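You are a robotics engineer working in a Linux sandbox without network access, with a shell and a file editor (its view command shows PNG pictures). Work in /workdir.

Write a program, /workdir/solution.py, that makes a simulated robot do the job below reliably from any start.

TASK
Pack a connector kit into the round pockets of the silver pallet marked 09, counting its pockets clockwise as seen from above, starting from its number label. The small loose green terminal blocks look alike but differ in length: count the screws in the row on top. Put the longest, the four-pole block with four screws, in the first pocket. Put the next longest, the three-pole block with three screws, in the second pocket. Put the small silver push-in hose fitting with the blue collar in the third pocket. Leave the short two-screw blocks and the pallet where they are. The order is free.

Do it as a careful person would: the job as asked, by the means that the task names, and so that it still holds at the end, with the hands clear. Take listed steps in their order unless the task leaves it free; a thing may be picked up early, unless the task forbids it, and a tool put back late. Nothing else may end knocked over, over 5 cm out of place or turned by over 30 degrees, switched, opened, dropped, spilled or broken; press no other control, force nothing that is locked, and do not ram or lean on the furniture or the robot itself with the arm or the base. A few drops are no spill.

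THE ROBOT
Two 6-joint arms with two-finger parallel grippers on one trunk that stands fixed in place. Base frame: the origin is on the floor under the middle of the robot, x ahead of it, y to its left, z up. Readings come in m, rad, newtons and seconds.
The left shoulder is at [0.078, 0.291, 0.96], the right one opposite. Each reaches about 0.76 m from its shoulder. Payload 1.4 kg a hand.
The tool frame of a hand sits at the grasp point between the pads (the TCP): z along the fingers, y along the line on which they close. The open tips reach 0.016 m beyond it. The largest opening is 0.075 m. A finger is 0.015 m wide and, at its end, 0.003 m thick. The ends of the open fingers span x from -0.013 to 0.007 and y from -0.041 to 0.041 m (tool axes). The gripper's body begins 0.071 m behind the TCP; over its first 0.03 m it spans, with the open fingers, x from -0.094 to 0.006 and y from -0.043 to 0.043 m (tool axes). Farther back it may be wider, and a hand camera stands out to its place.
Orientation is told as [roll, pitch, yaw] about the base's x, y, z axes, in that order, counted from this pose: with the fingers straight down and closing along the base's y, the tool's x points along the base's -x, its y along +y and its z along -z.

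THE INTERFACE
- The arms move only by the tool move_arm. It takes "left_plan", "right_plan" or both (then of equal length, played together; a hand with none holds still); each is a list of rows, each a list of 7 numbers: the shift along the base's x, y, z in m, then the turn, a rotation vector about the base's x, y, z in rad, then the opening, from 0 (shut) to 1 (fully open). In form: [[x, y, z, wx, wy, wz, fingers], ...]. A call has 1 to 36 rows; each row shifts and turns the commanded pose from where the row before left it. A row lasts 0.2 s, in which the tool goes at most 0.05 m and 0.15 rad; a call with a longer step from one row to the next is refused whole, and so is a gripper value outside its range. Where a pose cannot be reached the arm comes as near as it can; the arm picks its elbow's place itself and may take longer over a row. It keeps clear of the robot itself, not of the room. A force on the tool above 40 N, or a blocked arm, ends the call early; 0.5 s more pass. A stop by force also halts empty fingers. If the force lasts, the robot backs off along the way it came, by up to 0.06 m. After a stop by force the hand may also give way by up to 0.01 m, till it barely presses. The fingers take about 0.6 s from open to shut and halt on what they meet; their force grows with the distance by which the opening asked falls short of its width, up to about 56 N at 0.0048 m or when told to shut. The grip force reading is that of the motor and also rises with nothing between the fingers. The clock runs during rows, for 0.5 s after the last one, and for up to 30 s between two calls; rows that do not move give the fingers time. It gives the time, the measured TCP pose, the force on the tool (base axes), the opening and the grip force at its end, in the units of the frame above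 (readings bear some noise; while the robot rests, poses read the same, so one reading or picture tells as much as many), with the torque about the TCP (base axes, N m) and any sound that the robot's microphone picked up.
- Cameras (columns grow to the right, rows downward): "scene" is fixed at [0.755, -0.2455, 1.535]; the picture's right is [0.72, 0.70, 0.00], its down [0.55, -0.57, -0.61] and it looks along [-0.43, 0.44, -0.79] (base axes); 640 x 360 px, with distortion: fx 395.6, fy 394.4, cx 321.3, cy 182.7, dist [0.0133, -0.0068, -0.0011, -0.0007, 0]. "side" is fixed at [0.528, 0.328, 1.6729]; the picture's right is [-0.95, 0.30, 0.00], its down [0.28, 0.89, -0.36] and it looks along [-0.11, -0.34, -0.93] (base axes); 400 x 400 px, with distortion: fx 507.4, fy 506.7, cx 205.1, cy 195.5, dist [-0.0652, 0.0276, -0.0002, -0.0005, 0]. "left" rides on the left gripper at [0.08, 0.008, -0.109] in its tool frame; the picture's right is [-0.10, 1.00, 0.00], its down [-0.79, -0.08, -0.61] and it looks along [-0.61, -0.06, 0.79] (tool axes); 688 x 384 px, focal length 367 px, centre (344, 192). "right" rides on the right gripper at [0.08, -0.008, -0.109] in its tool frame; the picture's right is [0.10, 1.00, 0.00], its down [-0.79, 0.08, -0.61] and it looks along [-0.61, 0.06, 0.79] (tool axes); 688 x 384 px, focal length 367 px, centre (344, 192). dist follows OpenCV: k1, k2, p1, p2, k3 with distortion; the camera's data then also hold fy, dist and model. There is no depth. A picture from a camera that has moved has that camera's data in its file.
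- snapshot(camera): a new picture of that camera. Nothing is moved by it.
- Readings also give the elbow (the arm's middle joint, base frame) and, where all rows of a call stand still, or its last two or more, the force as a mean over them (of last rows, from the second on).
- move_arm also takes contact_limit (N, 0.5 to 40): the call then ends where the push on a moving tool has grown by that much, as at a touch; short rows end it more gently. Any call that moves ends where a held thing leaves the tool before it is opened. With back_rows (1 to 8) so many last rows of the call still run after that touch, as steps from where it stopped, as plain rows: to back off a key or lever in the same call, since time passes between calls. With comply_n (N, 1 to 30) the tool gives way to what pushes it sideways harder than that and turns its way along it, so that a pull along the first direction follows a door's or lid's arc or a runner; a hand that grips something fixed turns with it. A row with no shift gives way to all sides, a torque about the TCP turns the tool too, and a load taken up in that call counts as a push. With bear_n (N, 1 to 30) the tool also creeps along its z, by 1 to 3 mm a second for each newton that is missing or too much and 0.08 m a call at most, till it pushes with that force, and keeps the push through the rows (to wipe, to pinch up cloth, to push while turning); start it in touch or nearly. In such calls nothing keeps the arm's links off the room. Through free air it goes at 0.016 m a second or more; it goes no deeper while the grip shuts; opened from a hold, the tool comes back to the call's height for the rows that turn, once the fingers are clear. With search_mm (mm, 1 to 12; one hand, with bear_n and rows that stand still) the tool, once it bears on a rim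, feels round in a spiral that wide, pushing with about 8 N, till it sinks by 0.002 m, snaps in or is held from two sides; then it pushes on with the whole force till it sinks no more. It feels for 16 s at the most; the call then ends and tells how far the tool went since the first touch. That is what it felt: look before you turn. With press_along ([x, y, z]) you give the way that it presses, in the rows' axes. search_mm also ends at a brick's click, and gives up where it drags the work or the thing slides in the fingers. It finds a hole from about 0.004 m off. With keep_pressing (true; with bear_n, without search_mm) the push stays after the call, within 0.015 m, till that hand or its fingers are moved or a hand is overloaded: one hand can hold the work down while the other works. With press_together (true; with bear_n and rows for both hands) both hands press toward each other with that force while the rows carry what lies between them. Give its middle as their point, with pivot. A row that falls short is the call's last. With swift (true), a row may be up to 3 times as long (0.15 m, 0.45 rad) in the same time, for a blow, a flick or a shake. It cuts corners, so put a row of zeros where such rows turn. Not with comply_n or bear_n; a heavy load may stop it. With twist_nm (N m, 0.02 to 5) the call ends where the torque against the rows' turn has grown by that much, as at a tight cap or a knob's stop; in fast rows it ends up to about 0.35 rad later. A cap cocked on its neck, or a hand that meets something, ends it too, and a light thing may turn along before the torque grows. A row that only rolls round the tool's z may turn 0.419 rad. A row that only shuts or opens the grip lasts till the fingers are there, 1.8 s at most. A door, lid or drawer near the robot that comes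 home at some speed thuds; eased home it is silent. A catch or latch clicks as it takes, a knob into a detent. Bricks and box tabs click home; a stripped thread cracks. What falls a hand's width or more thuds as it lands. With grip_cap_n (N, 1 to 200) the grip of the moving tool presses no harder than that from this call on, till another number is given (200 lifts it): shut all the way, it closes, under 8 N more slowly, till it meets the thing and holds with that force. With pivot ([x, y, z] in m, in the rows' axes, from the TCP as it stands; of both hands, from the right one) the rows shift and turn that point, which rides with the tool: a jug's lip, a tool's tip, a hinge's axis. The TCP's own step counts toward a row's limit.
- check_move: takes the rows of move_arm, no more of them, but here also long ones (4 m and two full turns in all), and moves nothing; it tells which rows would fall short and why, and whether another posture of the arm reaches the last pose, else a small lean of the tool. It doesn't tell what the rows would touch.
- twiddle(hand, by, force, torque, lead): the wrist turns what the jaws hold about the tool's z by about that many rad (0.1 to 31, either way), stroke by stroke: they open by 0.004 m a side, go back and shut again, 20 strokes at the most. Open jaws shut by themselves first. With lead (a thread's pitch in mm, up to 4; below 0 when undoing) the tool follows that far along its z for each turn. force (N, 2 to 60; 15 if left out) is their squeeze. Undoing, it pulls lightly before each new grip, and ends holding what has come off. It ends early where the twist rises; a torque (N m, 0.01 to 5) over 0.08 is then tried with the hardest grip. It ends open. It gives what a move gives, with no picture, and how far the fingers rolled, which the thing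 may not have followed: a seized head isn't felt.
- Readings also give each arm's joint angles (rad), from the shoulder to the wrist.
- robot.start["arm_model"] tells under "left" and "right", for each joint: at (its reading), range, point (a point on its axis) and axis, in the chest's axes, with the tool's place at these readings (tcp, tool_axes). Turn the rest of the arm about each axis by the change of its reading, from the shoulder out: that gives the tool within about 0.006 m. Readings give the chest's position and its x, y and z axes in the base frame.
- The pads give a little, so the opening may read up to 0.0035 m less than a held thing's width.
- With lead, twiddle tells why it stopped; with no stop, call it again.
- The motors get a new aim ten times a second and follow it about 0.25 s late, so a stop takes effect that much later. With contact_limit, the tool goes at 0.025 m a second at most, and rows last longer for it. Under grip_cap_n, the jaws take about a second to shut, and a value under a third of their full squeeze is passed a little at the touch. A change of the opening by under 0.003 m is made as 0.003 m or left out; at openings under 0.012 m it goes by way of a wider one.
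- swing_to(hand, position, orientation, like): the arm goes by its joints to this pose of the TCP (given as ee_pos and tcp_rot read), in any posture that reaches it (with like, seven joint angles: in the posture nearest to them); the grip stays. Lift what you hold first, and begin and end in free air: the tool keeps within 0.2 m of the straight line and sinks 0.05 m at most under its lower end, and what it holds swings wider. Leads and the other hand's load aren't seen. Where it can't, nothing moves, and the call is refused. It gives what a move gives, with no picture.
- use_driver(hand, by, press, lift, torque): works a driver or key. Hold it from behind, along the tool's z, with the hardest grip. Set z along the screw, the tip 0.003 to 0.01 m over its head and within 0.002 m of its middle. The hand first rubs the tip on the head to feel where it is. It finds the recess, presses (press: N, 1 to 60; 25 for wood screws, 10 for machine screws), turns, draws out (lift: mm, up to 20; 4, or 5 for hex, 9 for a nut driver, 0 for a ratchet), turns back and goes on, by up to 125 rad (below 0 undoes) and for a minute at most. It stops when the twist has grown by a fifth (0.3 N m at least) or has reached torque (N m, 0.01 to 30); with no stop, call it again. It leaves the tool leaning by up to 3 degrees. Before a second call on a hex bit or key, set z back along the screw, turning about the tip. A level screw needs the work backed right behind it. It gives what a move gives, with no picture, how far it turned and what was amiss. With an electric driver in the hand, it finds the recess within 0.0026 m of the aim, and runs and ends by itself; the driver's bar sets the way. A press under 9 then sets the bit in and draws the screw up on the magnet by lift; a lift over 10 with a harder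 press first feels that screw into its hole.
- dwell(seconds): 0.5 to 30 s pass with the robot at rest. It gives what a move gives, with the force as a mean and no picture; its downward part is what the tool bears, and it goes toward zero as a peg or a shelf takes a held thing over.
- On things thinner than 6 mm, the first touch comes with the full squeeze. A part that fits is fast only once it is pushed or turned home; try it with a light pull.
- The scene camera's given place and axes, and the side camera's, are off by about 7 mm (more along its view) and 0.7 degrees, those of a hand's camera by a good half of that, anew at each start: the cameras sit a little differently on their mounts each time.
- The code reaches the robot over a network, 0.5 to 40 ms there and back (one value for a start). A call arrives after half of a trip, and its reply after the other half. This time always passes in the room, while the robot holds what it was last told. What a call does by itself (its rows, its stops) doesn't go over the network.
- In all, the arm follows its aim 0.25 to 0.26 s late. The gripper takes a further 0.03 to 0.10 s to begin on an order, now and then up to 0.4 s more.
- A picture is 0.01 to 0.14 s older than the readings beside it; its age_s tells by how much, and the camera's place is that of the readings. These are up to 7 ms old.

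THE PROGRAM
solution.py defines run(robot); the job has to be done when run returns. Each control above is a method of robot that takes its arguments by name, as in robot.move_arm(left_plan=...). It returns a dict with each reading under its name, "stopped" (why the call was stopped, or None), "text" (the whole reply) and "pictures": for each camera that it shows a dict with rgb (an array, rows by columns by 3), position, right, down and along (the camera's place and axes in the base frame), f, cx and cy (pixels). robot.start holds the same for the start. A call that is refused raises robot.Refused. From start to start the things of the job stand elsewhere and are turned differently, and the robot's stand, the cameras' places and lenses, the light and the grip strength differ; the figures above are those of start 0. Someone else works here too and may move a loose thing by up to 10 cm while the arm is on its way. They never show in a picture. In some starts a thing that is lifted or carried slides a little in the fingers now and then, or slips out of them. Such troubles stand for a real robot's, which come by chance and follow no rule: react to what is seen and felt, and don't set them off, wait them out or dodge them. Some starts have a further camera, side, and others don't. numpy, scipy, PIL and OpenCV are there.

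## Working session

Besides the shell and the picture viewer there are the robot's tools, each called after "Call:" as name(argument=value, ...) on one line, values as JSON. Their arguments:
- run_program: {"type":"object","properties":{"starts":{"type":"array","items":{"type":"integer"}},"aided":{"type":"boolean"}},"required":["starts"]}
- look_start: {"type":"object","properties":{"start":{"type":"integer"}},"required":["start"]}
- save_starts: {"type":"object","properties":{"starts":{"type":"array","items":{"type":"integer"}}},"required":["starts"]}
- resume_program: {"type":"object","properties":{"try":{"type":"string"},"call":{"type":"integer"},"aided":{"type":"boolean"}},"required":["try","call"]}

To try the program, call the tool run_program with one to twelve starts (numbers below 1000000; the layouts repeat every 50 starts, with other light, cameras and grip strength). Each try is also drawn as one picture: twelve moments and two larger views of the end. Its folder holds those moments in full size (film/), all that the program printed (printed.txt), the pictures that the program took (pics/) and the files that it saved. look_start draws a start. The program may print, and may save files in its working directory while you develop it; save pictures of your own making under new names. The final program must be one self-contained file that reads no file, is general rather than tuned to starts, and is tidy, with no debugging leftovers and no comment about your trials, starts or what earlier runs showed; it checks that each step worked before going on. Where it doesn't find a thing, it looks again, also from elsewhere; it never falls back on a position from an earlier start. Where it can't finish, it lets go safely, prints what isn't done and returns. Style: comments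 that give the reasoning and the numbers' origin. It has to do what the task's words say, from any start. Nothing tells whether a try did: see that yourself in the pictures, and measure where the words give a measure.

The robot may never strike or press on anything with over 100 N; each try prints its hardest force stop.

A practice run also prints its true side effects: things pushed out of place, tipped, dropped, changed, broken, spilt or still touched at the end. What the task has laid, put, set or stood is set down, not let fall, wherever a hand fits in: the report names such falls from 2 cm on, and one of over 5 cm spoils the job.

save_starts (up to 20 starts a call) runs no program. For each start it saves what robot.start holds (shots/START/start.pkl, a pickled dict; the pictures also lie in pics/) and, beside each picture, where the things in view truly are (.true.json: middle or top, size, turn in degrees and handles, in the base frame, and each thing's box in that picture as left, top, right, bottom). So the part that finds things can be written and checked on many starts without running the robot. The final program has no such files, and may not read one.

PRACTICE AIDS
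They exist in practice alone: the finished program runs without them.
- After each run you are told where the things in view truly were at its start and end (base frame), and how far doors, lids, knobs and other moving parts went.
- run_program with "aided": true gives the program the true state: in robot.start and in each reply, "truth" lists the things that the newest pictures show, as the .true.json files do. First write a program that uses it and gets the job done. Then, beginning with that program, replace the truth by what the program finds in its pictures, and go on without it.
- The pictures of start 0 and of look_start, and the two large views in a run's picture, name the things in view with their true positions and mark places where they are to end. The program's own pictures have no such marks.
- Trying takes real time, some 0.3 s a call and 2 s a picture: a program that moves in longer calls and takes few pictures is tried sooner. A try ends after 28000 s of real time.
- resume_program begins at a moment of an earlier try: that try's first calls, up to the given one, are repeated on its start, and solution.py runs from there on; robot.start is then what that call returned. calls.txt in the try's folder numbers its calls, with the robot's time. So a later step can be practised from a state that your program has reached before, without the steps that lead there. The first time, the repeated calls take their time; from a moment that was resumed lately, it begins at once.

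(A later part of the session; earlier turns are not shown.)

View /workdir/v/a.png

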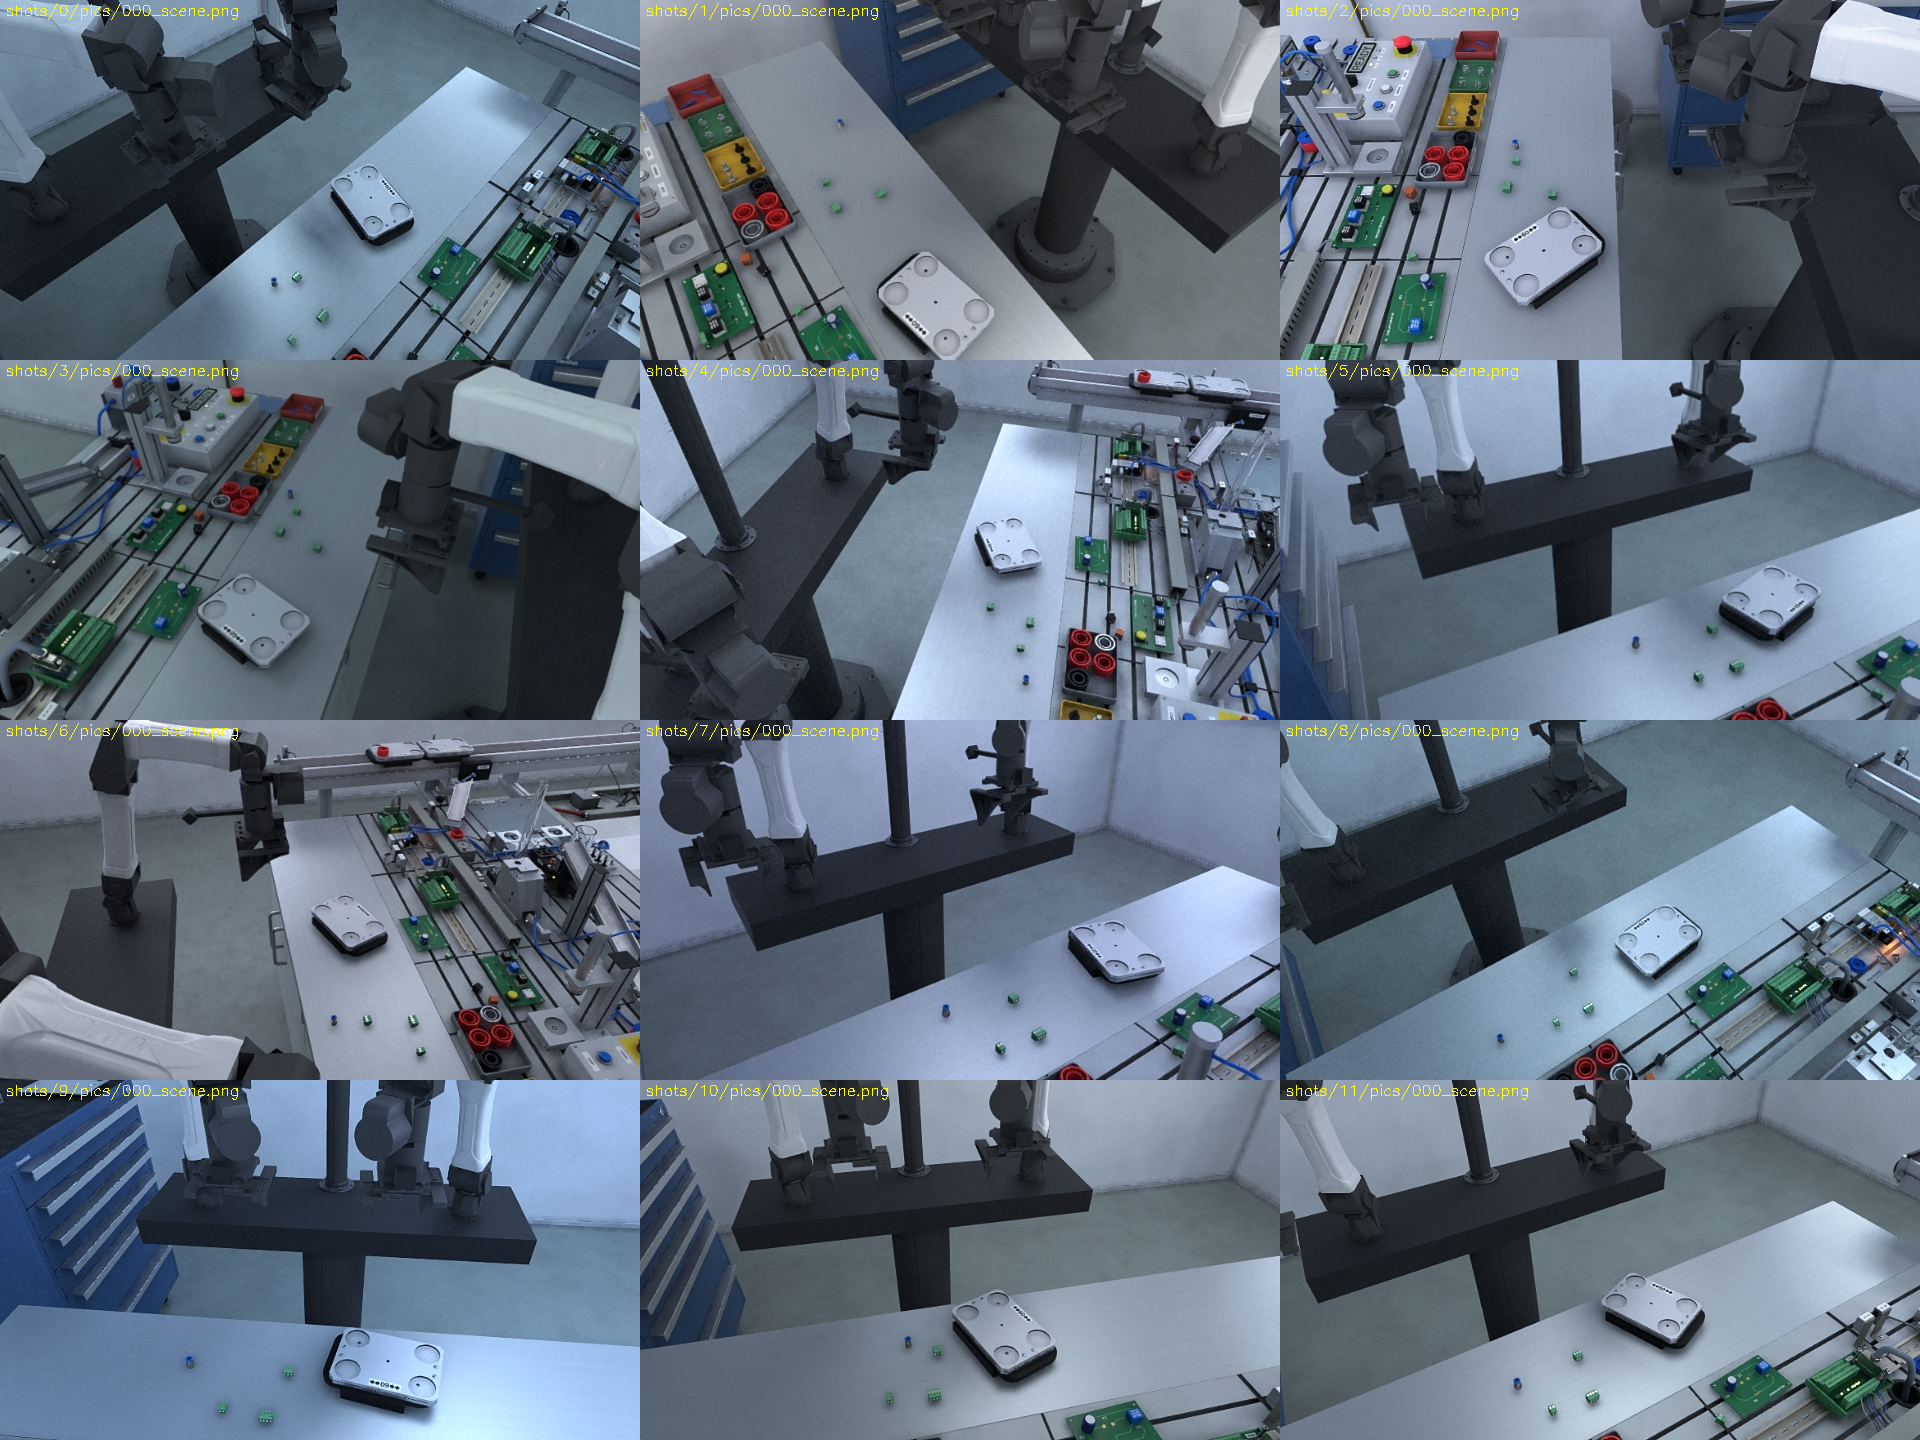

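View /workdir/v/b.png

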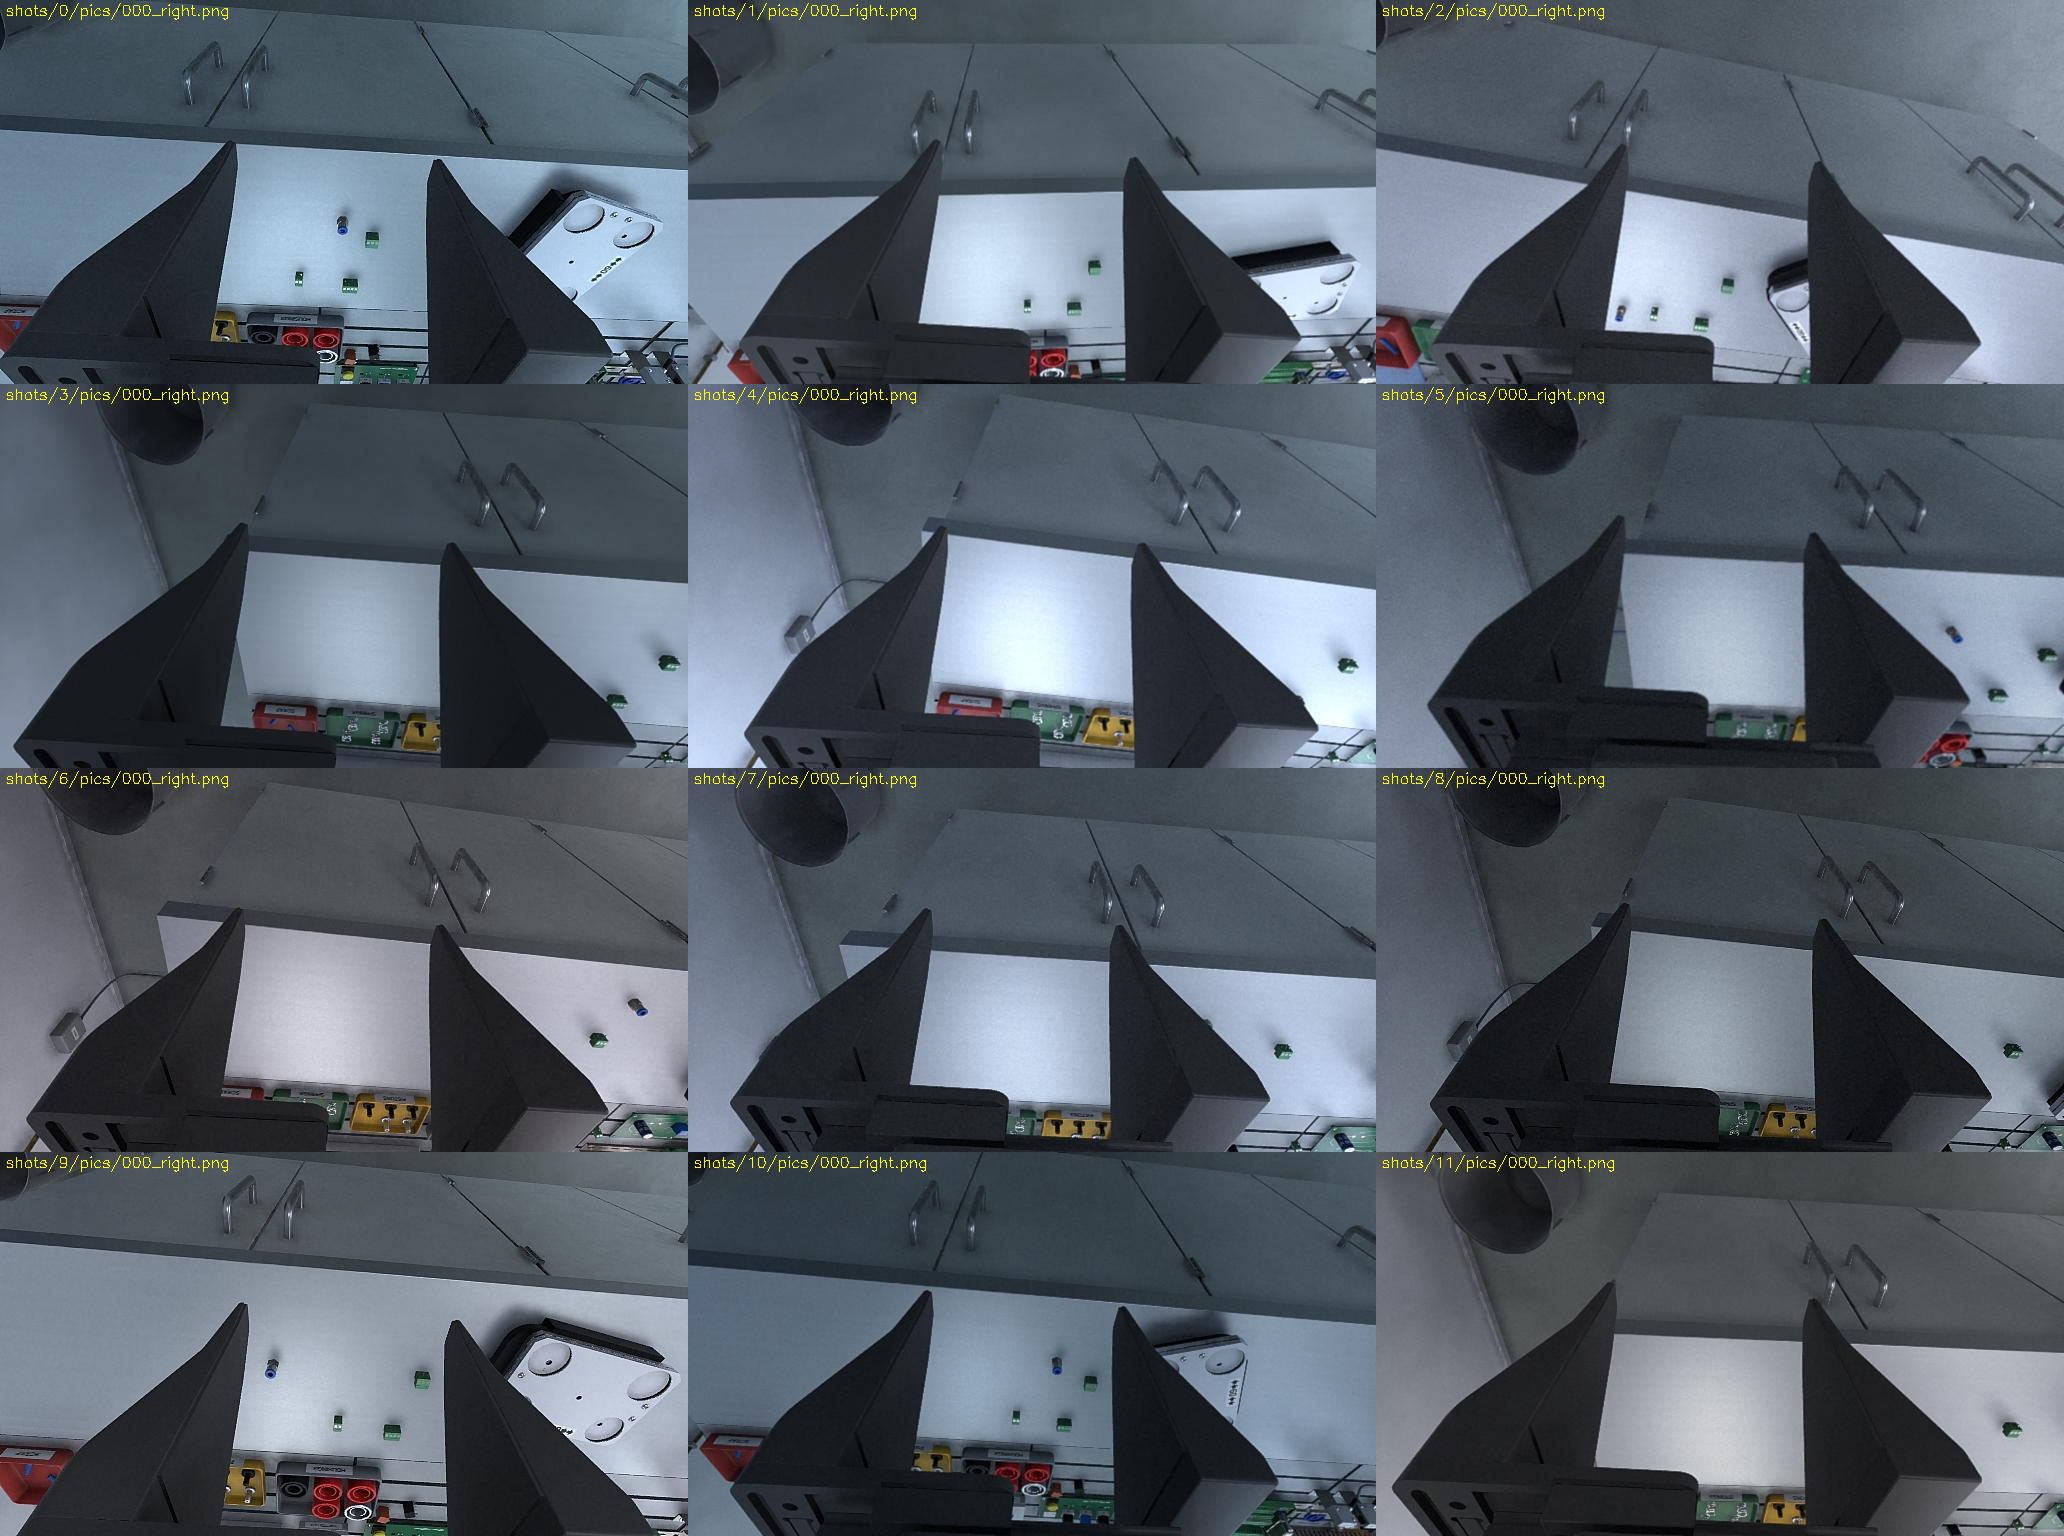

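```bash
cd /workdir; cat > kin.py <<'E'
import numpy as np
from scipy.spatial.transform import Rotation as Rot
DOWN=np.diag([-1.,1,-1])
def rv(v): return Rot.from_rotvec(v).as_matrix()
def rpy2R(r): return Rot.from_euler('xyz',r).as_matrix()@DOWN
def R2rpy(R): return Rot.from_matrix(R@DOWN).as_euler('xyz')
J=[0,1,3,4,5,6]
class Arm:
    def __init__(s,m,chest=(0,0,.96)):
        s.at=np.array(m['at'])[J]; s.rng=np.array(m['range'])[J]
        s.pt=np.array(m['point'])[J]+chest; s.ax=np.array(m['axis'])[J]; s.ax/=np.linalg.norm(s.ax,axis=1)[:,None]
        s.tcp=np.array(m['tcp'])+chest; s.R=Rot.from_matrix(np.array(m['tool_axes']).T).as_matrix()
    def fk(s,q,jac=False):
        R=np.eye(3);t=np.zeros(3);P=[];A=[]
        for i in range(6):
            P.append(R@s.pt[i]+t);A.append(R@s.ax[i])
            r=rv(s.ax[i]*(q[i]-s.at[i])); t=t+R@(s.pt[i]-r@s.pt[i]); R=R@r
        p=R@s.tcp+t
        if jac:
            A=np.array(A);P=np.array(P)
            return p,R@s.R,np.vstack([np.cross(A,p-P).T,A.T]),P
        return p,R@s.R
E
cat > t3.py <<'E'
import pickle,json,glob
from kin import *
np.set_printoptions(precision=4,suppress=True,linewidth=150)
d=pickle.load(open('shots/0/start.pkl','rb'))
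for h in ('left','right'):
    a=Arm(d['arm_model'][h])
    for q in ([0,0,np.pi/2,np.pi/2,np.pi/2,0],[0,np.pi/2,0.035,0,np.pi/2,0],[0,np.pi/2,0.3,0,np.pi/2,0]):
        p,R,Jc,P=a.fk(q,True); print(h,q,p,R2rpy(R)); print(P, Jc[3:].T)
    for s in (3,17,23):
        e=pickle.load(open(f'shots/{s}/start.pkl','rb'))
        p,R=a.fk(np.array(e[h+'_joint angles'])[J]); print(p-e[h+'_ee_pos'],R2rpy(R)-e[h+'_tcp_rot'])
for s in range(40):
    d=pickle.load(open(f'shots/{s}/start.pkl','rb'))
    th={}
    for f in glob.glob(f'shots/{s}/pics/*.true.json'):
        for t in json.load(open(f))['things']: th[t['name']]=np.array(t.get('centre',t.get('top')))
    out=[]
    for a,b in (('four-pole terminal block','front right'),('three-pole terminal block','front left'),('push-in fitting','rear left')):
        for n in (a,b+' pocket of pallet nine'):
            out.append('L%.2f R%.2f'%tuple(np.hypot(*(th[n][:2]-[.06,y])) for y in (.3,-.3)))
        out.append('|')
    print(s,' '.join(out),'f',d['pictures']['left']['f'],d['pictures']['right']['f'])
E
python3 t3.py
```

```text
left [0, 0, 1.5707963267948966, 1.5707963267948966, 1.5707963267948966, 0] [0.2809 0.3    1.0437] [ 0.     -0.0001 -0.0001]
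[[0.06   0.3    0.9191]
 [0.08   0.3    0.96  ]
 [0.08   0.3    1.224 ]
 [0.325  0.3    1.284 ]
 [0.3645 0.3    1.21  ]
 [0.325  0.3001 1.1747]] [[ 0.      0.     -1.    ]
 [ 0.      1.      0.    ]
 [ 0.      1.      0.    ]
 [ 0.      1.      0.    ]
 [ 1.     -0.      0.0001]
 [-0.     -0.      1.    ]]
left [0, 1.5707963267948966, 0.035, 0, 1.5707963267948966, 0] [0.8295 0.3    0.9589] [ 0.0009 -1.5359 -0.0009]
[[0.06   0.3    0.9191]
 [0.08   0.3    0.96  ]
 [0.3439 0.3    0.96  ]
 [0.5909 0.3    1.0114]
 [0.6662 0.3    1.0482]
 [0.7001 0.3    1.0076]] [[ 0.      0.     -1.    ]
 [ 0.      1.      0.    ]
 [ 0.      1.      0.    ]
 [ 0.      1.     -0.    ]
 [ 0.0349 -0.      0.9994]
 [-0.9994  0.      0.035 ]]
left [0, 1.5707963267948966, 0.3, 0, 1.5707963267948966, 0] [0.8123 0.3    0.8318] [ 0.0001 -1.2709 -0.0002]
[[0.06   0.3    0.9191]
 [0.08   0.3    0.96  ]
 [0.3439 0.3    0.96  ]
 [0.5958 0.3    0.9449]
 [0.6781 0.3    0.9607]
 [0.7002 0.3    0.9126]] [[ 0.      0.     -1.    ]
 [ 0.      1.      0.    ]
 [ 0.      1.      0.    ]
 [ 0.      1.      0.    ]
 [ 0.2954 -0.      0.9554]
 [-0.9553  0.      0.2955]]
[-0.0003  0.0001 -0.0004] [ 0.0016  0.002  -0.0001]
[ 0.0002 -0.0004 -0.0002] [ 0.0002  0.0005 -0.0001]
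[0.0002 0.0001 0.0002] [ 0.0013 -0.0014 -0.0001]
right [0, 0, 1.5707963267948966, 1.5707963267948966, 1.5707963267948966, 0] [ 0.2811 -0.3     1.0437] [ 0.      0.0001 -0.    ]
[[ 0.06   -0.3     0.9191]
 [ 0.08   -0.3     0.96  ]
 [ 0.08   -0.3     1.224 ]
 [ 0.325  -0.3     1.284 ]
 [ 0.3645 -0.3     1.21  ]
 [ 0.325  -0.3     1.1747]] [[ 0.      0.      1.    ]
 [ 0.      1.      0.    ]
 [ 0.      1.     -0.    ]
 [ 0.      1.     -0.    ]
 [-1.      0.      0.0001]
 [-0.0001  0.     -1.    ]]
right [0, 1.5707963267948966, 0.035, 0, 1.5707963267948966, 0] [ 0.8296 -0.3001  0.9591] [-0.0005 -1.5357  0.0005]
[[ 0.06   -0.3     0.9191]
 [ 0.08   -0.3     0.96  ]
 [ 0.344  -0.3     0.96  ]
 [ 0.591  -0.3     1.0114]
 [ 0.6663 -0.3     1.0483]
 [ 0.7002 -0.3     1.0076]] [[ 0.      0.      1.    ]
 [ 0.      1.      0.    ]
 [ 0.      1.     -0.    ]
 [ 0.      1.     -0.    ]
 [-0.0351  0.     -0.9994]
 [ 0.9994 -0.     -0.0351]]
right [0, 1.5707963267948966, 0.3, 0, 1.5707963267948966, 0] [ 0.8124 -0.3001  0.8319] [-0.     -1.2707  0.    ]
[[ 0.06   -0.3     0.9191]
 [ 0.08   -0.3     0.96  ]
 [ 0.344  -0.3     0.96  ]
 [ 0.5958 -0.3     0.9449]
 [ 0.6782 -0.3     0.9608]
 [ 0.7002 -0.3     0.9126]] [[ 0.      0.      1.    ]
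 [ 0.      1.      0.    ]
 [ 0.      1.     -0.    ]
 [ 0.      1.     -0.    ]
 [-0.2956  0.     -0.9553]
 [ 0.9553 -0.     -0.2957]]
[ 0.0001  0.0001 -0.0002] [ 0.0003 -0.0004 -0.    ]
[ 0.0002  0.0002 -0.0002] [ 0.0004 -0.0002 -0.    ]
[ 0.0003  0.     -0.0004] [ 0.0003  0.0005 -0.001 ]
0 L0.64 R0.58 L0.50 R0.71 | L0.55 R0.51 L0.50 R0.65 | L0.56 R0.47 L0.38 R0.60 | f 367.2 367.2
1 L0.72 R0.67 L0.64 R0.79 | L0.63 R0.60 L0.57 R0.72 | L0.77 R0.52 L0.53 R0.79 | f 367.2 367.2
2 L0.75 R0.65 L0.60 R0.59 | L0.66 R0.58 L0.54 R0.59 | L0.82 R0.63 L0.59 R0.70 | f 367.2 367.2
3 L0.68 R0.62 L0.61 R0.77 | L0.59 R0.55 L0.60 R0.71 | L0.77 R0.61 L0.48 R0.65 | f 367.2 367.2
4 L0.65 R0.64 L0.44 R0.69 | L0.57 R0.58 L0.49 R0.76 | L0.74 R0.61 L0.57 R0.72 | f 367.2 367.2
5 L0.65 R0.64 L0.57 R0.67 | L0.57 R0.58 L0.51 R0.60 | L0.63 R0.49 L0.45 R0.66 | f 367.2 367.2
6 L0.68 R0.62 L0.58 R0.76 | L0.59 R0.55 L0.52 R0.69 | L0.53 R0.50 L0.46 R0.75 | f 367.2 367.2
7 L0.71 R0.61 L0.46 R0.62 | L0.62 R0.53 L0.46 R0.68 | L0.68 R0.46 L0.58 R0.74 | f 367.2 367.2
8 L0.65 R0.64 L0.49 R0.75 | L0.57 R0.58 L0.56 R0.80 | L0.72 R0.55 L0.59 R0.73 | f 367.2 367.2
9 L0.64 R0.58 L0.51 R0.57 | L0.55 R0.51 L0.44 R0.53 | L0.67 R0.44 L0.42 R0.63 | f 367.2 367.2
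10 L0.68 R0.62 L0.55 R0.68 | L0.59 R0.55 L0.59 R0.66 | L0.60 R0.50 L0.51 R0.54 | f 367.2 367.2
11 L0.68 R0.62 L0.52 R0.71 | L0.59 R0.55 L0.56 R0.68 | L0.67 R0.51 L0.48 R0.57 | f 367.2 367.2
12 L0.72 R0.67 L0.53 R0.68 | L0.63 R0.60 L0.51 R0.72 | L0.59 R0.46 L0.63 R0.81 | f 367.2 367.2
13 L0.72 R0.67 L0.62 R0.84 | L0.63 R0.60 L0.65 R0.81 | L0.75 R0.52 L0.54 R0.71 | f 367.2 367.2
14 L0.64 R0.58 L0.50 R0.56 | L0.55 R0.51 L0.44 R0.52 | L0.61 R0.53 L0.41 R0.63 | f 367.2 367.2
15 L0.70 R0.69 L0.60 R0.78 | L0.61 R0.62 L0.59 R0.72 | L0.74 R0.65 L0.47 R0.67 | f 367.2 367.2
16 L0.71 R0.61 L0.66 R0.68 | L0.62 R0.53 L0.61 R0.61 | L0.56 R0.42 L0.54 R0.66 | f 367.2 367.2
17 L0.72 R0.67 L0.60 R0.80 | L0.63 R0.60 L0.67 R0.86 | L0.70 R0.53 L0.69 R0.79 | f 367.2 367.2
18 L0.68 R0.62 L0.43 R0.64 | L0.59 R0.55 L0.49 R0.70 | L0.68 R0.51 L0.55 R0.64 | f 367.2 367.2
19 L0.72 R0.67 L0.50 R0.69 | L0.63 R0.60 L0.57 R0.74 | L0.71 R0.53 L0.58 R0.65 | f 367.2 367.2
20 L0.68 R0.62 L0.51 R0.64 | L0.59 R0.55 L0.49 R0.69 | L0.53 R0.50 L0.60 R0.78 | f 367.2 367.2
21 L0.67 R0.56 L0.52 R0.57 | L0.58 R0.48 L0.45 R0.54 | L0.71 R0.44 L0.46 R0.65 | f 367.2 367.2
22 L0.68 R0.62 L0.46 R0.55 | L0.59 R0.55 L0.46 R0.62 | L0.76 R0.57 L0.58 R0.66 | f 367.2 367.2
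23 L0.64 R0.58 L0.48 R0.77 | L0.55 R0.51 L0.52 R0.75 | L0.47 R0.42 L0.44 R0.64 | f 367.2 367.2
24 L0.71 R0.61 L0.60 R0.76 | L0.62 R0.53 L0.62 R0.72 | L0.56 R0.42 L0.51 R0.62 | f 367.2 367.2
25 L0.72 R0.67 L0.68 R0.77 | L0.63 R0.60 L0.61 R0.71 | L0.68 R0.63 L0.57 R0.77 | f 367.2 367.2
26 L0.68 R0.62 L0.43 R0.60 | L0.59 R0.55 L0.49 R0.67 | L0.75 R0.55 L0.57 R0.64 | f 367.2 367.2
27 L0.68 R0.62 L0.51 R0.69 | L0.59 R0.55 L0.55 R0.65 | L0.76 R0.55 L0.45 R0.55 | f 367.2 367.2
28 L0.71 R0.61 L0.55 R0.75 | L0.62 R0.53 L0.57 R0.71 | L0.68 R0.49 L0.46 R0.62 | f 367.2 367.2
29 L0.65 R0.64 L0.45 R0.58 | L0.57 R0.58 L0.45 R0.64 | L0.72 R0.63 L0.56 R0.70 | f 367.2 367.2
30 L0.68 R0.62 L0.65 R0.71 | L0.59 R0.55 L0.59 R0.65 | L0.65 R0.57 L0.54 R0.71 | f 367.2 367.2
31 L0.61 R0.60 L0.50 R0.70 | L0.52 R0.53 L0.43 R0.68 | L0.44 R0.49 L0.49 R0.80 | f 367.2 367.2
32 L0.68 R0.62 L0.54 R0.79 | L0.59 R0.55 L0.57 R0.76 | L0.66 R0.50 L0.47 R0.65 | f 367.2 367.2
33 L0.68 R0.62 L0.52 R0.62 | L0.59 R0.55 L0.47 R0.64 | L0.72 R0.46 L0.56 R0.75 | f 367.2 367.2
34 L0.64 R0.58 L0.54 R0.70 | L0.55 R0.51 L0.47 R0.66 | L0.59 R0.49 L0.48 R0.77 | f 367.2 367.2
35 L0.72 R0.67 L0.46 R0.63 | L0.63 R0.60 L0.52 R0.68 | L0.64 R0.64 L0.58 R0.62 | f 367.2 367.2
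36 L0.68 R0.62 L0.49 R0.68 | L0.59 R0.55 L0.55 R0.74 | L0.61 R0.40 L0.60 R0.68 | f 367.2 367.2
37 L0.65 R0.64 L0.51 R0.66 | L0.57 R0.58 L0.46 R0.67 | L0.70 R0.49 L0.54 R0.79 | f 367.2 367.2
38 L0.68 R0.62 L0.57 R0.76 | L0.59 R0.55 L0.52 R0.69 | L0.56 R0.45 L0.44 R0.72 | f 367.2 367.2
39 L0.65 R0.64 L0.46 R0.70 | L0.57 R0.58 L0.52 R0.72 | L0.60 R0.62 L0.50 R0.60 | f 367.2 367.2
```

```bash
cd /workdir; cat > solution.py <<'E'
import numpy as np, pickle, time
from scipy.spatial.transform import Rotation as Rot
DOWN=np.diag([-1.,1,-1])
def rv(v): return Rot.from_rotvec(v).as_matrix()
def rpy2R(r): return Rot.from_euler('xyz',r).as_matrix()@DOWN
def run(robot):
    st=robot.start; log=[]
    print([m for m in dir(robot) if not m.startswith('_')])
    cmd={h:(np.array(st[h+'_ee_pos']),rpy2R(st[h+'_tcp_rot'])) for h in ('left','right')}
    def go(h,p,rpy,g=1,**k):
        p=np.array(p);R=rpy2R(np.radians(rpy))
        p0,R0=cmd[h]; w=Rot.from_matrix(R@R0.T).as_rotvec(); d=p-p0
        n=int(max(np.linalg.norm(d)/.03,np.linalg.norm(w)/.1))+1
        t=time.time()
        r=robot.move_arm(**{h+'_plan':[list(d/n)+list(w/n)+[g]]*n},**k)
        cmd[h]=(p,R)
        print(h,p,rpy,'err',np.round(np.array(r[h+'_ee_pos'])-p,4),np.round(np.degrees(r[h+'_tcp_rot'])-rpy,1),'F',r[h+'_force'],r['stopped'],list(r['pictures']),r['t'],round(time.time()-t,2))
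        return r
    def snap(c):
        t=time.time();r=robot.snapshot(camera=c); log.append(r); print('snap',list(r),round(time.time()-t,2)); return r
    T={t['name']:t for t in st['truth']}
    print(st['truth'])
    b=np.array(T['three-pole terminal block']['centre']); P=np.array(T['conveyor pallet']['centre'])
    r=go('right',b+[0,0,.15],[0,-10,0]); print(r['text']); snap('right')
    go('right',b+[0,0,.08],[0,-10,0]); snap('right')
    go('right',b+[0,0,.03],[0,-10,0]); snap('right');snap('scene');snap('side')
    go('right',b+[0,0,.03],[0,-10,0],.4); snap('right')
    go('right',b+[0,0,.03],[0,-10,0],0); snap('right')
    go('right',b+[0,0,.06],[0,-10,90],1); snap('right')
    go('right',b+[0,0,.06],[0,-10,-60],1); snap('right')
    go('right',b+[0,0,.08],[0,-30,0],1); snap('right');snap('scene')
    go('right',[.3,-.3,1.0],[0,0,0],1)
    go('left',P+[0,0,.2],[0,-10,0]); snap('left')
    go('left',P+[0,0,.12],[0,-10,0]); snap('left')
    go('left',P+[0,0,.06],[0,-10,0]); snap('left')
    go('left',P+[0,0,.12],[0,-10,90]); snap('left');snap('scene')
    go('left',P+[0,0,.12],[0,-10,-90]); snap('left')
    print(log[-1]['text'])
    pickle.dump(log,open('log.pkl','wb'))
E
```

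```text
(no output)
```

Call:
run_program(starts=[0], aided=true)

```text
start 0: the program ran to its end; ended at 36 s after 31 calls; force stops 0; side effects: none; picture: runs/003_start0/film.png
truly, at the start (base frame, m): four-pole terminal block middle [0.586, -0.06, 0.787], turned -90.0 degrees; front right pocket of pallet nine top [0.557, 0.213, 0.811], turned 73.0 degrees; three-pole terminal block middle [0.496, -0.04, 0.787], turned -90.0 degrees; front left pocket of pallet nine top [0.537, 0.145, 0.811], turned 73.0 degrees; push-in fitting middle [0.473, -0.078, 0.79], turned 90.0 degrees; rear left pocket of pallet nine top [0.423, 0.179, 0.811], turned 73.0 degrees; conveyor pallet middle [0.498, 0.196, 0.797], turned 73.0 degrees; two-pole terminal block middle [0.576, -0.13, 0.787], turned -90.0 degrees; capacitor middle [0.692, 0.152, 0.796], turned -87.0 degrees
truly, at the end (base frame, m): four-pole terminal block middle [0.586, -0.06, 0.787], turned -90.0 degrees; front right pocket of pallet nine top [0.557, 0.213, 0.811], turned 73.0 degrees; three-pole terminal block middle [0.496, -0.04, 0.787], turned -90.0 degrees; front left pocket of pallet nine top [0.537, 0.145, 0.811], turned 73.0 degrees; push-in fitting middle [0.473, -0.078, 0.79], turned 90.0 degrees; rear left pocket of pallet nine top [0.423, 0.179, 0.811], turned 73.0 degrees; conveyor pallet middle [0.498, 0.196, 0.797], turned 73.0 degrees; relay middle [0.692, 0.227, 0.791], turned -87.0 degrees; capacitor middle [0.692, 0.152, 0.796], turned -87.0 degrees; circuit board middle [0.705, 0.19, 0.783], turned -87.0 degrees; two-pole terminal block middle [0.73, 0.097, 0.787], turned -65.0 degrees; plug-in relay middle [0.752, -0.005, 0.789], turned -70.0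 degrees; two-pole terminal block middle [0.576, -0.13, 0.787], turned -90.0 degrees; cylinder housing middle [0.692, -0.088, 0.796], turned -90.0 degrees; plug-in relay middle [0.771, -0.044, 0.789], turned -105.0 degrees; cylinder housing middle [0.738, -0.088, 0.796], turned 21.0 degrees
 0.0051] [ 0.1  1.9 -0.1] F [5.1, 4.4, 1.5] None [] 3.3 1.33
snap ['stopped', 'text', 'taken', 'truth', 'pictures'] 0.88
right [ 0.496 -0.04   0.817] [0, -10, 0] err [-0.0341 -0.0048  0.0177] [ 1.   0.5 -0.3] F [0.6, 0.0, 2.0] None [] 4.2 1.03
snap ['stopped', 'text', 'taken', 'truth', 'pictures'] 0.7
snap ['stopped', 'text', 'taken', 'truth', 'pictures'] 0.79
snap ['stopped', 'text', 'taken', 'truth', 'pictures'] 0.53
right [ 0.496 -0.04   0.817] [0, -10, 0] err [-0.0355 -0.0069  0.0125] [ 0.8  0.8 -0.3] F [0.4, -0.4, 1.2] None [] 5.3 1.11
snap ['stopped', 'text', 'taken', 'truth', 'pictures'] 0.73
right [ 0.496 -0.04   0.817] [0, -10, 0] err [-0.0355 -0.0069  0.0125] [ 0.8  0.8 -0.3] F [-0.7, -0.7, 0.6] None [] 6.3 1.01
snap ['stopped', 'text', 'taken', 'truth', 'pictures'] 0.77
right [ 0.496 -0.04   0.847] [0, -10, 90] err [-0.037  -0.0136 -0.0003] [ 1.2  2.5 -0.9] F [0.0, -0.6, -3.0] None [] 10.0 3.5
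snap ['stopped', 'text', 'taken', 'truth', 'pictures'] 1.2
right [ 0.496 -0.04   0.847] [0, -10, -60] err [-0.0364 -0.0068  0.003 ] [-0.2  1.4  0.2] F [5.8, 3.5, 0.3] None [] 15.9 5.7
snap ['stopped', 'text', 'taken', 'truth', 'pictures'] 1.21
right [ 0.496 -0.04   0.867] [0, -30, 0] err [-0.0354 -0.0118  0.0047] [-0.2  1.8 -0.6] F [8.0, 4.9, -0.6] None [] 18.6 2.32
snap ['stopped', 'text', 'taken', 'truth', 'pictures'] 1.1
snap ['stopped', 'text', 'taken', 'truth', 'pictures'] 0.78
right [ 0.3 -0.3  1. ] [0, 0, 0] err [-0.0362 -0.0051  0.0054] [-0.1  1.8 -0.1] F [0.3, 2.1, -1.7] None [] 21.6 2.66
left [0.498 0.196 0.997] [0, -10, 0] err [-0.0064 -0.0104  0.0006] [-1.5 -2.6  0. ] F [-11.6, 2.4, -6.6] None [] 23.5 1.77
snap ['stopped', 'text', 'taken', 'truth', 'pictures'] 0.88
left [0.498 0.196 0.917] [0, -10, 0] err [-0.0205 -0.006  -0.0054] [-0.4  1.6 -0.2] F [5.7, -1.8, 2.4] None [] 24.6 1.02
snap ['stopped', 'text', 'taken', 'truth', 'pictures'] 1.06
left [0.498 0.196 0.857] [0, -10, 0] err [-0.0193 -0.006   0.0068] [-0.5  0.2  0.2] F [5.7, -1.9, 2.3] None [] 25.7 1.02
snap ['stopped', 'text', 'taken', 'truth', 'pictures'] 0.74
left [0.498 0.196 0.917] [0, -10, 90] err [-0.0233 -0.0051 -0.004 ] [ 0.8  0.6 -0.7] F [-2.9, 0.9, -2.4] None [] 29.4 3.32
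snap ['stopped', 'text', 'taken', 'truth', 'pictures'] 0.82
snap ['stopped', 'text', 'taken', 'truth', 'pictures'] 0.73
left [0.498 0.196 0.917] [0, -10, -90] err [-0.0193 -0.003  -0.0018] [-0.1  1.2  0.5] F [8.1, -2.1, 1.7] None [] 36.4 6.44
snap ['stopped', 'text', 'taken', 'truth', 'pictures'] 1.24
taken
```

```bash
cd /workdir; ls runs/003_start0 runs/003_start0/pics | head -80; cut -c1-400 runs/003_start0/printed.txt | head -30; head -20 runs/003_start0/calls.txt | cut -c1-300
```

```text
runs/003_start0:
calls.txt
film
film.png
log.pkl
pics
printed.txt
solution.py

runs/003_start0/pics:
000_left.json
000_left.png
000_right.json
000_right.png
000_scene.json
000_scene.png
000_side.json
000_side.png
002_right.json
002_right.png
004_right.json
004_right.png
006_right.json
006_right.png
007_scene.json
007_scene.png
008_side.json
008_side.png
010_right.json
010_right.png
012_right.json
012_right.png
015_right.json
015_right.png
018_right.json
018_right.png
020_right.json
020_right.png
021_scene.json
021_scene.png
024_left.json
024_left.png
027_left.json
027_left.png
029_left.json
029_left.png
031_left.json
031_left.png
032_scene.json
032_scene.png
035_left.json
035_left.png
['Refused', 'start']
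[{'name': 'four-pole terminal block', 'centre': [0.586, -0.06, 0.787], 'size': [0.02, 0.014, 0.018], 'yaw': -90.0, 'tilt': 90, 'foot_top_z': [0.78, 0.794]}, {'name': 'front right pocket of pallet nine', 'top': [0.557, 0.213, 0.811], 'size': [0.042, 0.042], 'yaw': 73.0}, {'name': 'three-pole terminal block', 'centre': [0.496, -0.04, 0.787], 'size': [0.015, 0.014, 0.018], 'yaw': -90.0, 'tilt': 90, '
right [ 0.496 -0.04   0.937] [0, -10, 0] err [-0.0383 -0.0062  0.0133] [ 0.7  0.9 -0.2] F [-8.5, -4.7, -2.4] None [] 2.1 2.38
t: 2.1
left_ee_pos: [0.2984, 0.1487, 1.007]
left_tcp_rot: [-0.01, -0.003, -0.002]
left_force: [-0.7, 0.1, -0.7]
left_torque: [0.0, -0.01, -0.03]
left_finger_gap: 0.0749
left_grip_force: 0.0
left_joint angles: [0.489, 0.182, 0.0, 1.518, 1.433, 1.562, 0.487]
left_elbow: [0.1199, 0.268, 1.2199]
right_ee_pos: [0.4577, -0.0462, 0.9503]
right_tcp_rot: [0.012, -0.159, -0.003]
right_force: [-8.5, -4.7, -2.4]
right_torque: [0.08, -0.06, -0.04]
right_finger_gap: 0.0749
right_grip_force: 0.0
right_joint angles: [0.545, 0.969, 0.0, 0.497, 1.534, 1.642, 0.543]
right_elbow: [0.263, -0.1769, 1.1102]
right hand out of reach, approached as far as the arm can: row 8 (row 8: joint 4 at its end (1 is at the shoulder); short by 0.009 m and 0.0 rad)
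right joints allow a turn about the tool's z of: [1.396, 0.0]
chest position: [0.0001, 0.0001, 0.9601]
chest axes: [[1.0, 0.0, 0.0], [0.0, 1.0, 0.0], [0.0, 0.0, 1.0]]
snap ['stopped', 'text', 'taken', 'truth', 'pictures'] 1.24
right [ 0.496 -0.04   0.867] [0, -10, 0] err [-0.0371 -0.0064  0.0051] [ 0.1  1.9 -0.1] F [5.1, 4.4, 1.5] None [] 3.3 1.33
snap ['stopped', 'text', 'taken', 'truth', 'pictures'] 0.88
right [ 0.496 -0.04   0.817] [0, -10, 0] err [-0.0341 -0.0048  0.0177] [ 1.   0.5 -0.3] F [0.6, 0.0, 2.0] None [] 4.2 1.03
snap ['stopped', 'text', 'taken', 'truth', 'pictures'] 0.7
snap ['stopped', 'text', 'taken', 'truth', 'pictures'] 0.79
1 2.1 s move_arm
2 2.1 s snapshot
3 3.3 s move_arm
4 3.3 s snapshot
5 4.2 s move_arm
6 4.2 s snapshot
7 4.2 s snapshot
8 4.2 s snapshot
9 5.3 s move_arm
10 5.3 s snapshot
11 6.3 s move_arm
12 6.3 s snapshot
13 10.0 s move_arm
14 10.0 s snapshot
15 15.9 s move_arm
16 15.9 s snapshot
17 18.6 s move_arm
18 18.6 s snapshot
19 18.7 s snapshot
20 21.6 s move_arm
```

View /workdir/runs/003_start0/film.png

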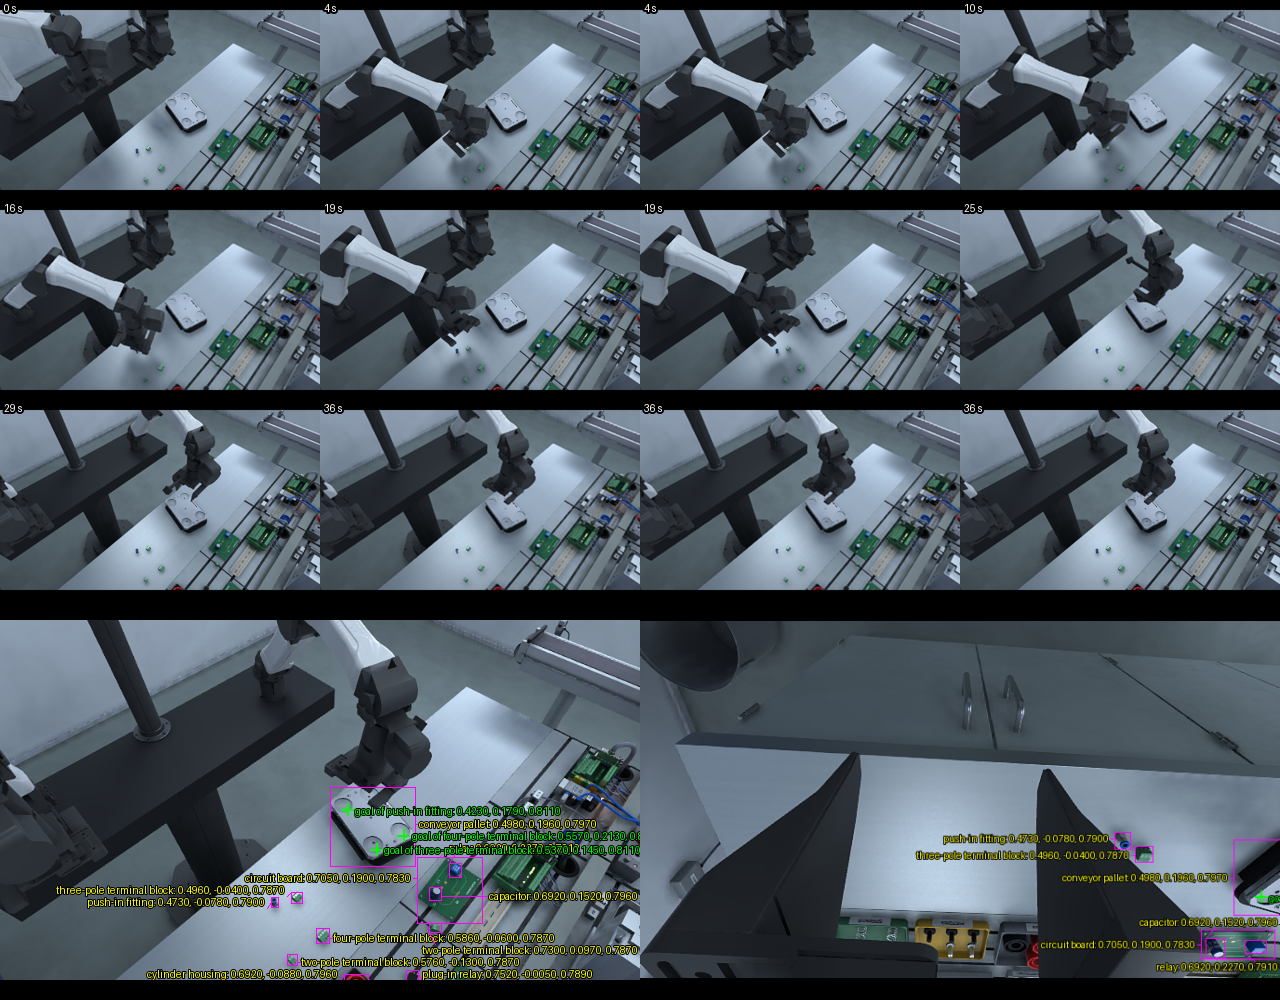

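```bash
cd /workdir; cat > mont.py <<'E'
import cv2,numpy as np,sys
def mont(files,cols,out,sc=1,crop=None):
    ims=[cv2.imread(f) if isinstance(f,str) else f for f in files]
    if crop: ims=[i[crop[1]:crop[3],crop[0]:crop[2]] for i in ims]
    ims=[cv2.resize(i,None,fx=sc,fy=sc,interpolation=cv2.INTER_CUBIC if sc>1 else cv2.INTER_AREA) for i in ims]
    H=max(i.shape[0] for i in ims);W=max(i.shape[1] for i in ims)
    ims=[cv2.copyMakeBorder(i,0,H-i.shape[0],0,W-i.shape[1],0) for i in ims]
    for im,f in zip(ims,files):
        if isinstance(f,str): cv2.putText(im,f.replace('/pics/','/').replace('runs/','').replace('.png',''),(3,12),0,0.4,(0,255,255),1)
    while len(ims)%cols: ims.append(ims[0]*0)
    m=np.vstack([np.hstack(ims[i:i+cols]) for i in range(0,len(ims),cols)])
    cv2.imwrite(out,m)
if __name__=='__main__':
    mont(sys.argv[4:],int(sys.argv[2]),sys.argv[1],float(sys.argv[3]))
E
P=runs/003_start0/pics; python3 mont.py v/a.png 2 1 $P/006_right.png $P/010_right.png $P/012_right.png $P/015_right.png $P/020_right.png $P/027_left.png $P/029_left.png $P/031_left.png
python3 -c "
from mont import *
P='runs/003_start0/pics/'
mont([P+'007_scene.png',P+'021_scene.png',P+'032_scene.png'],3,'v/b.png',2,(150,30,420,320))"
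```

```text
(no output)
```

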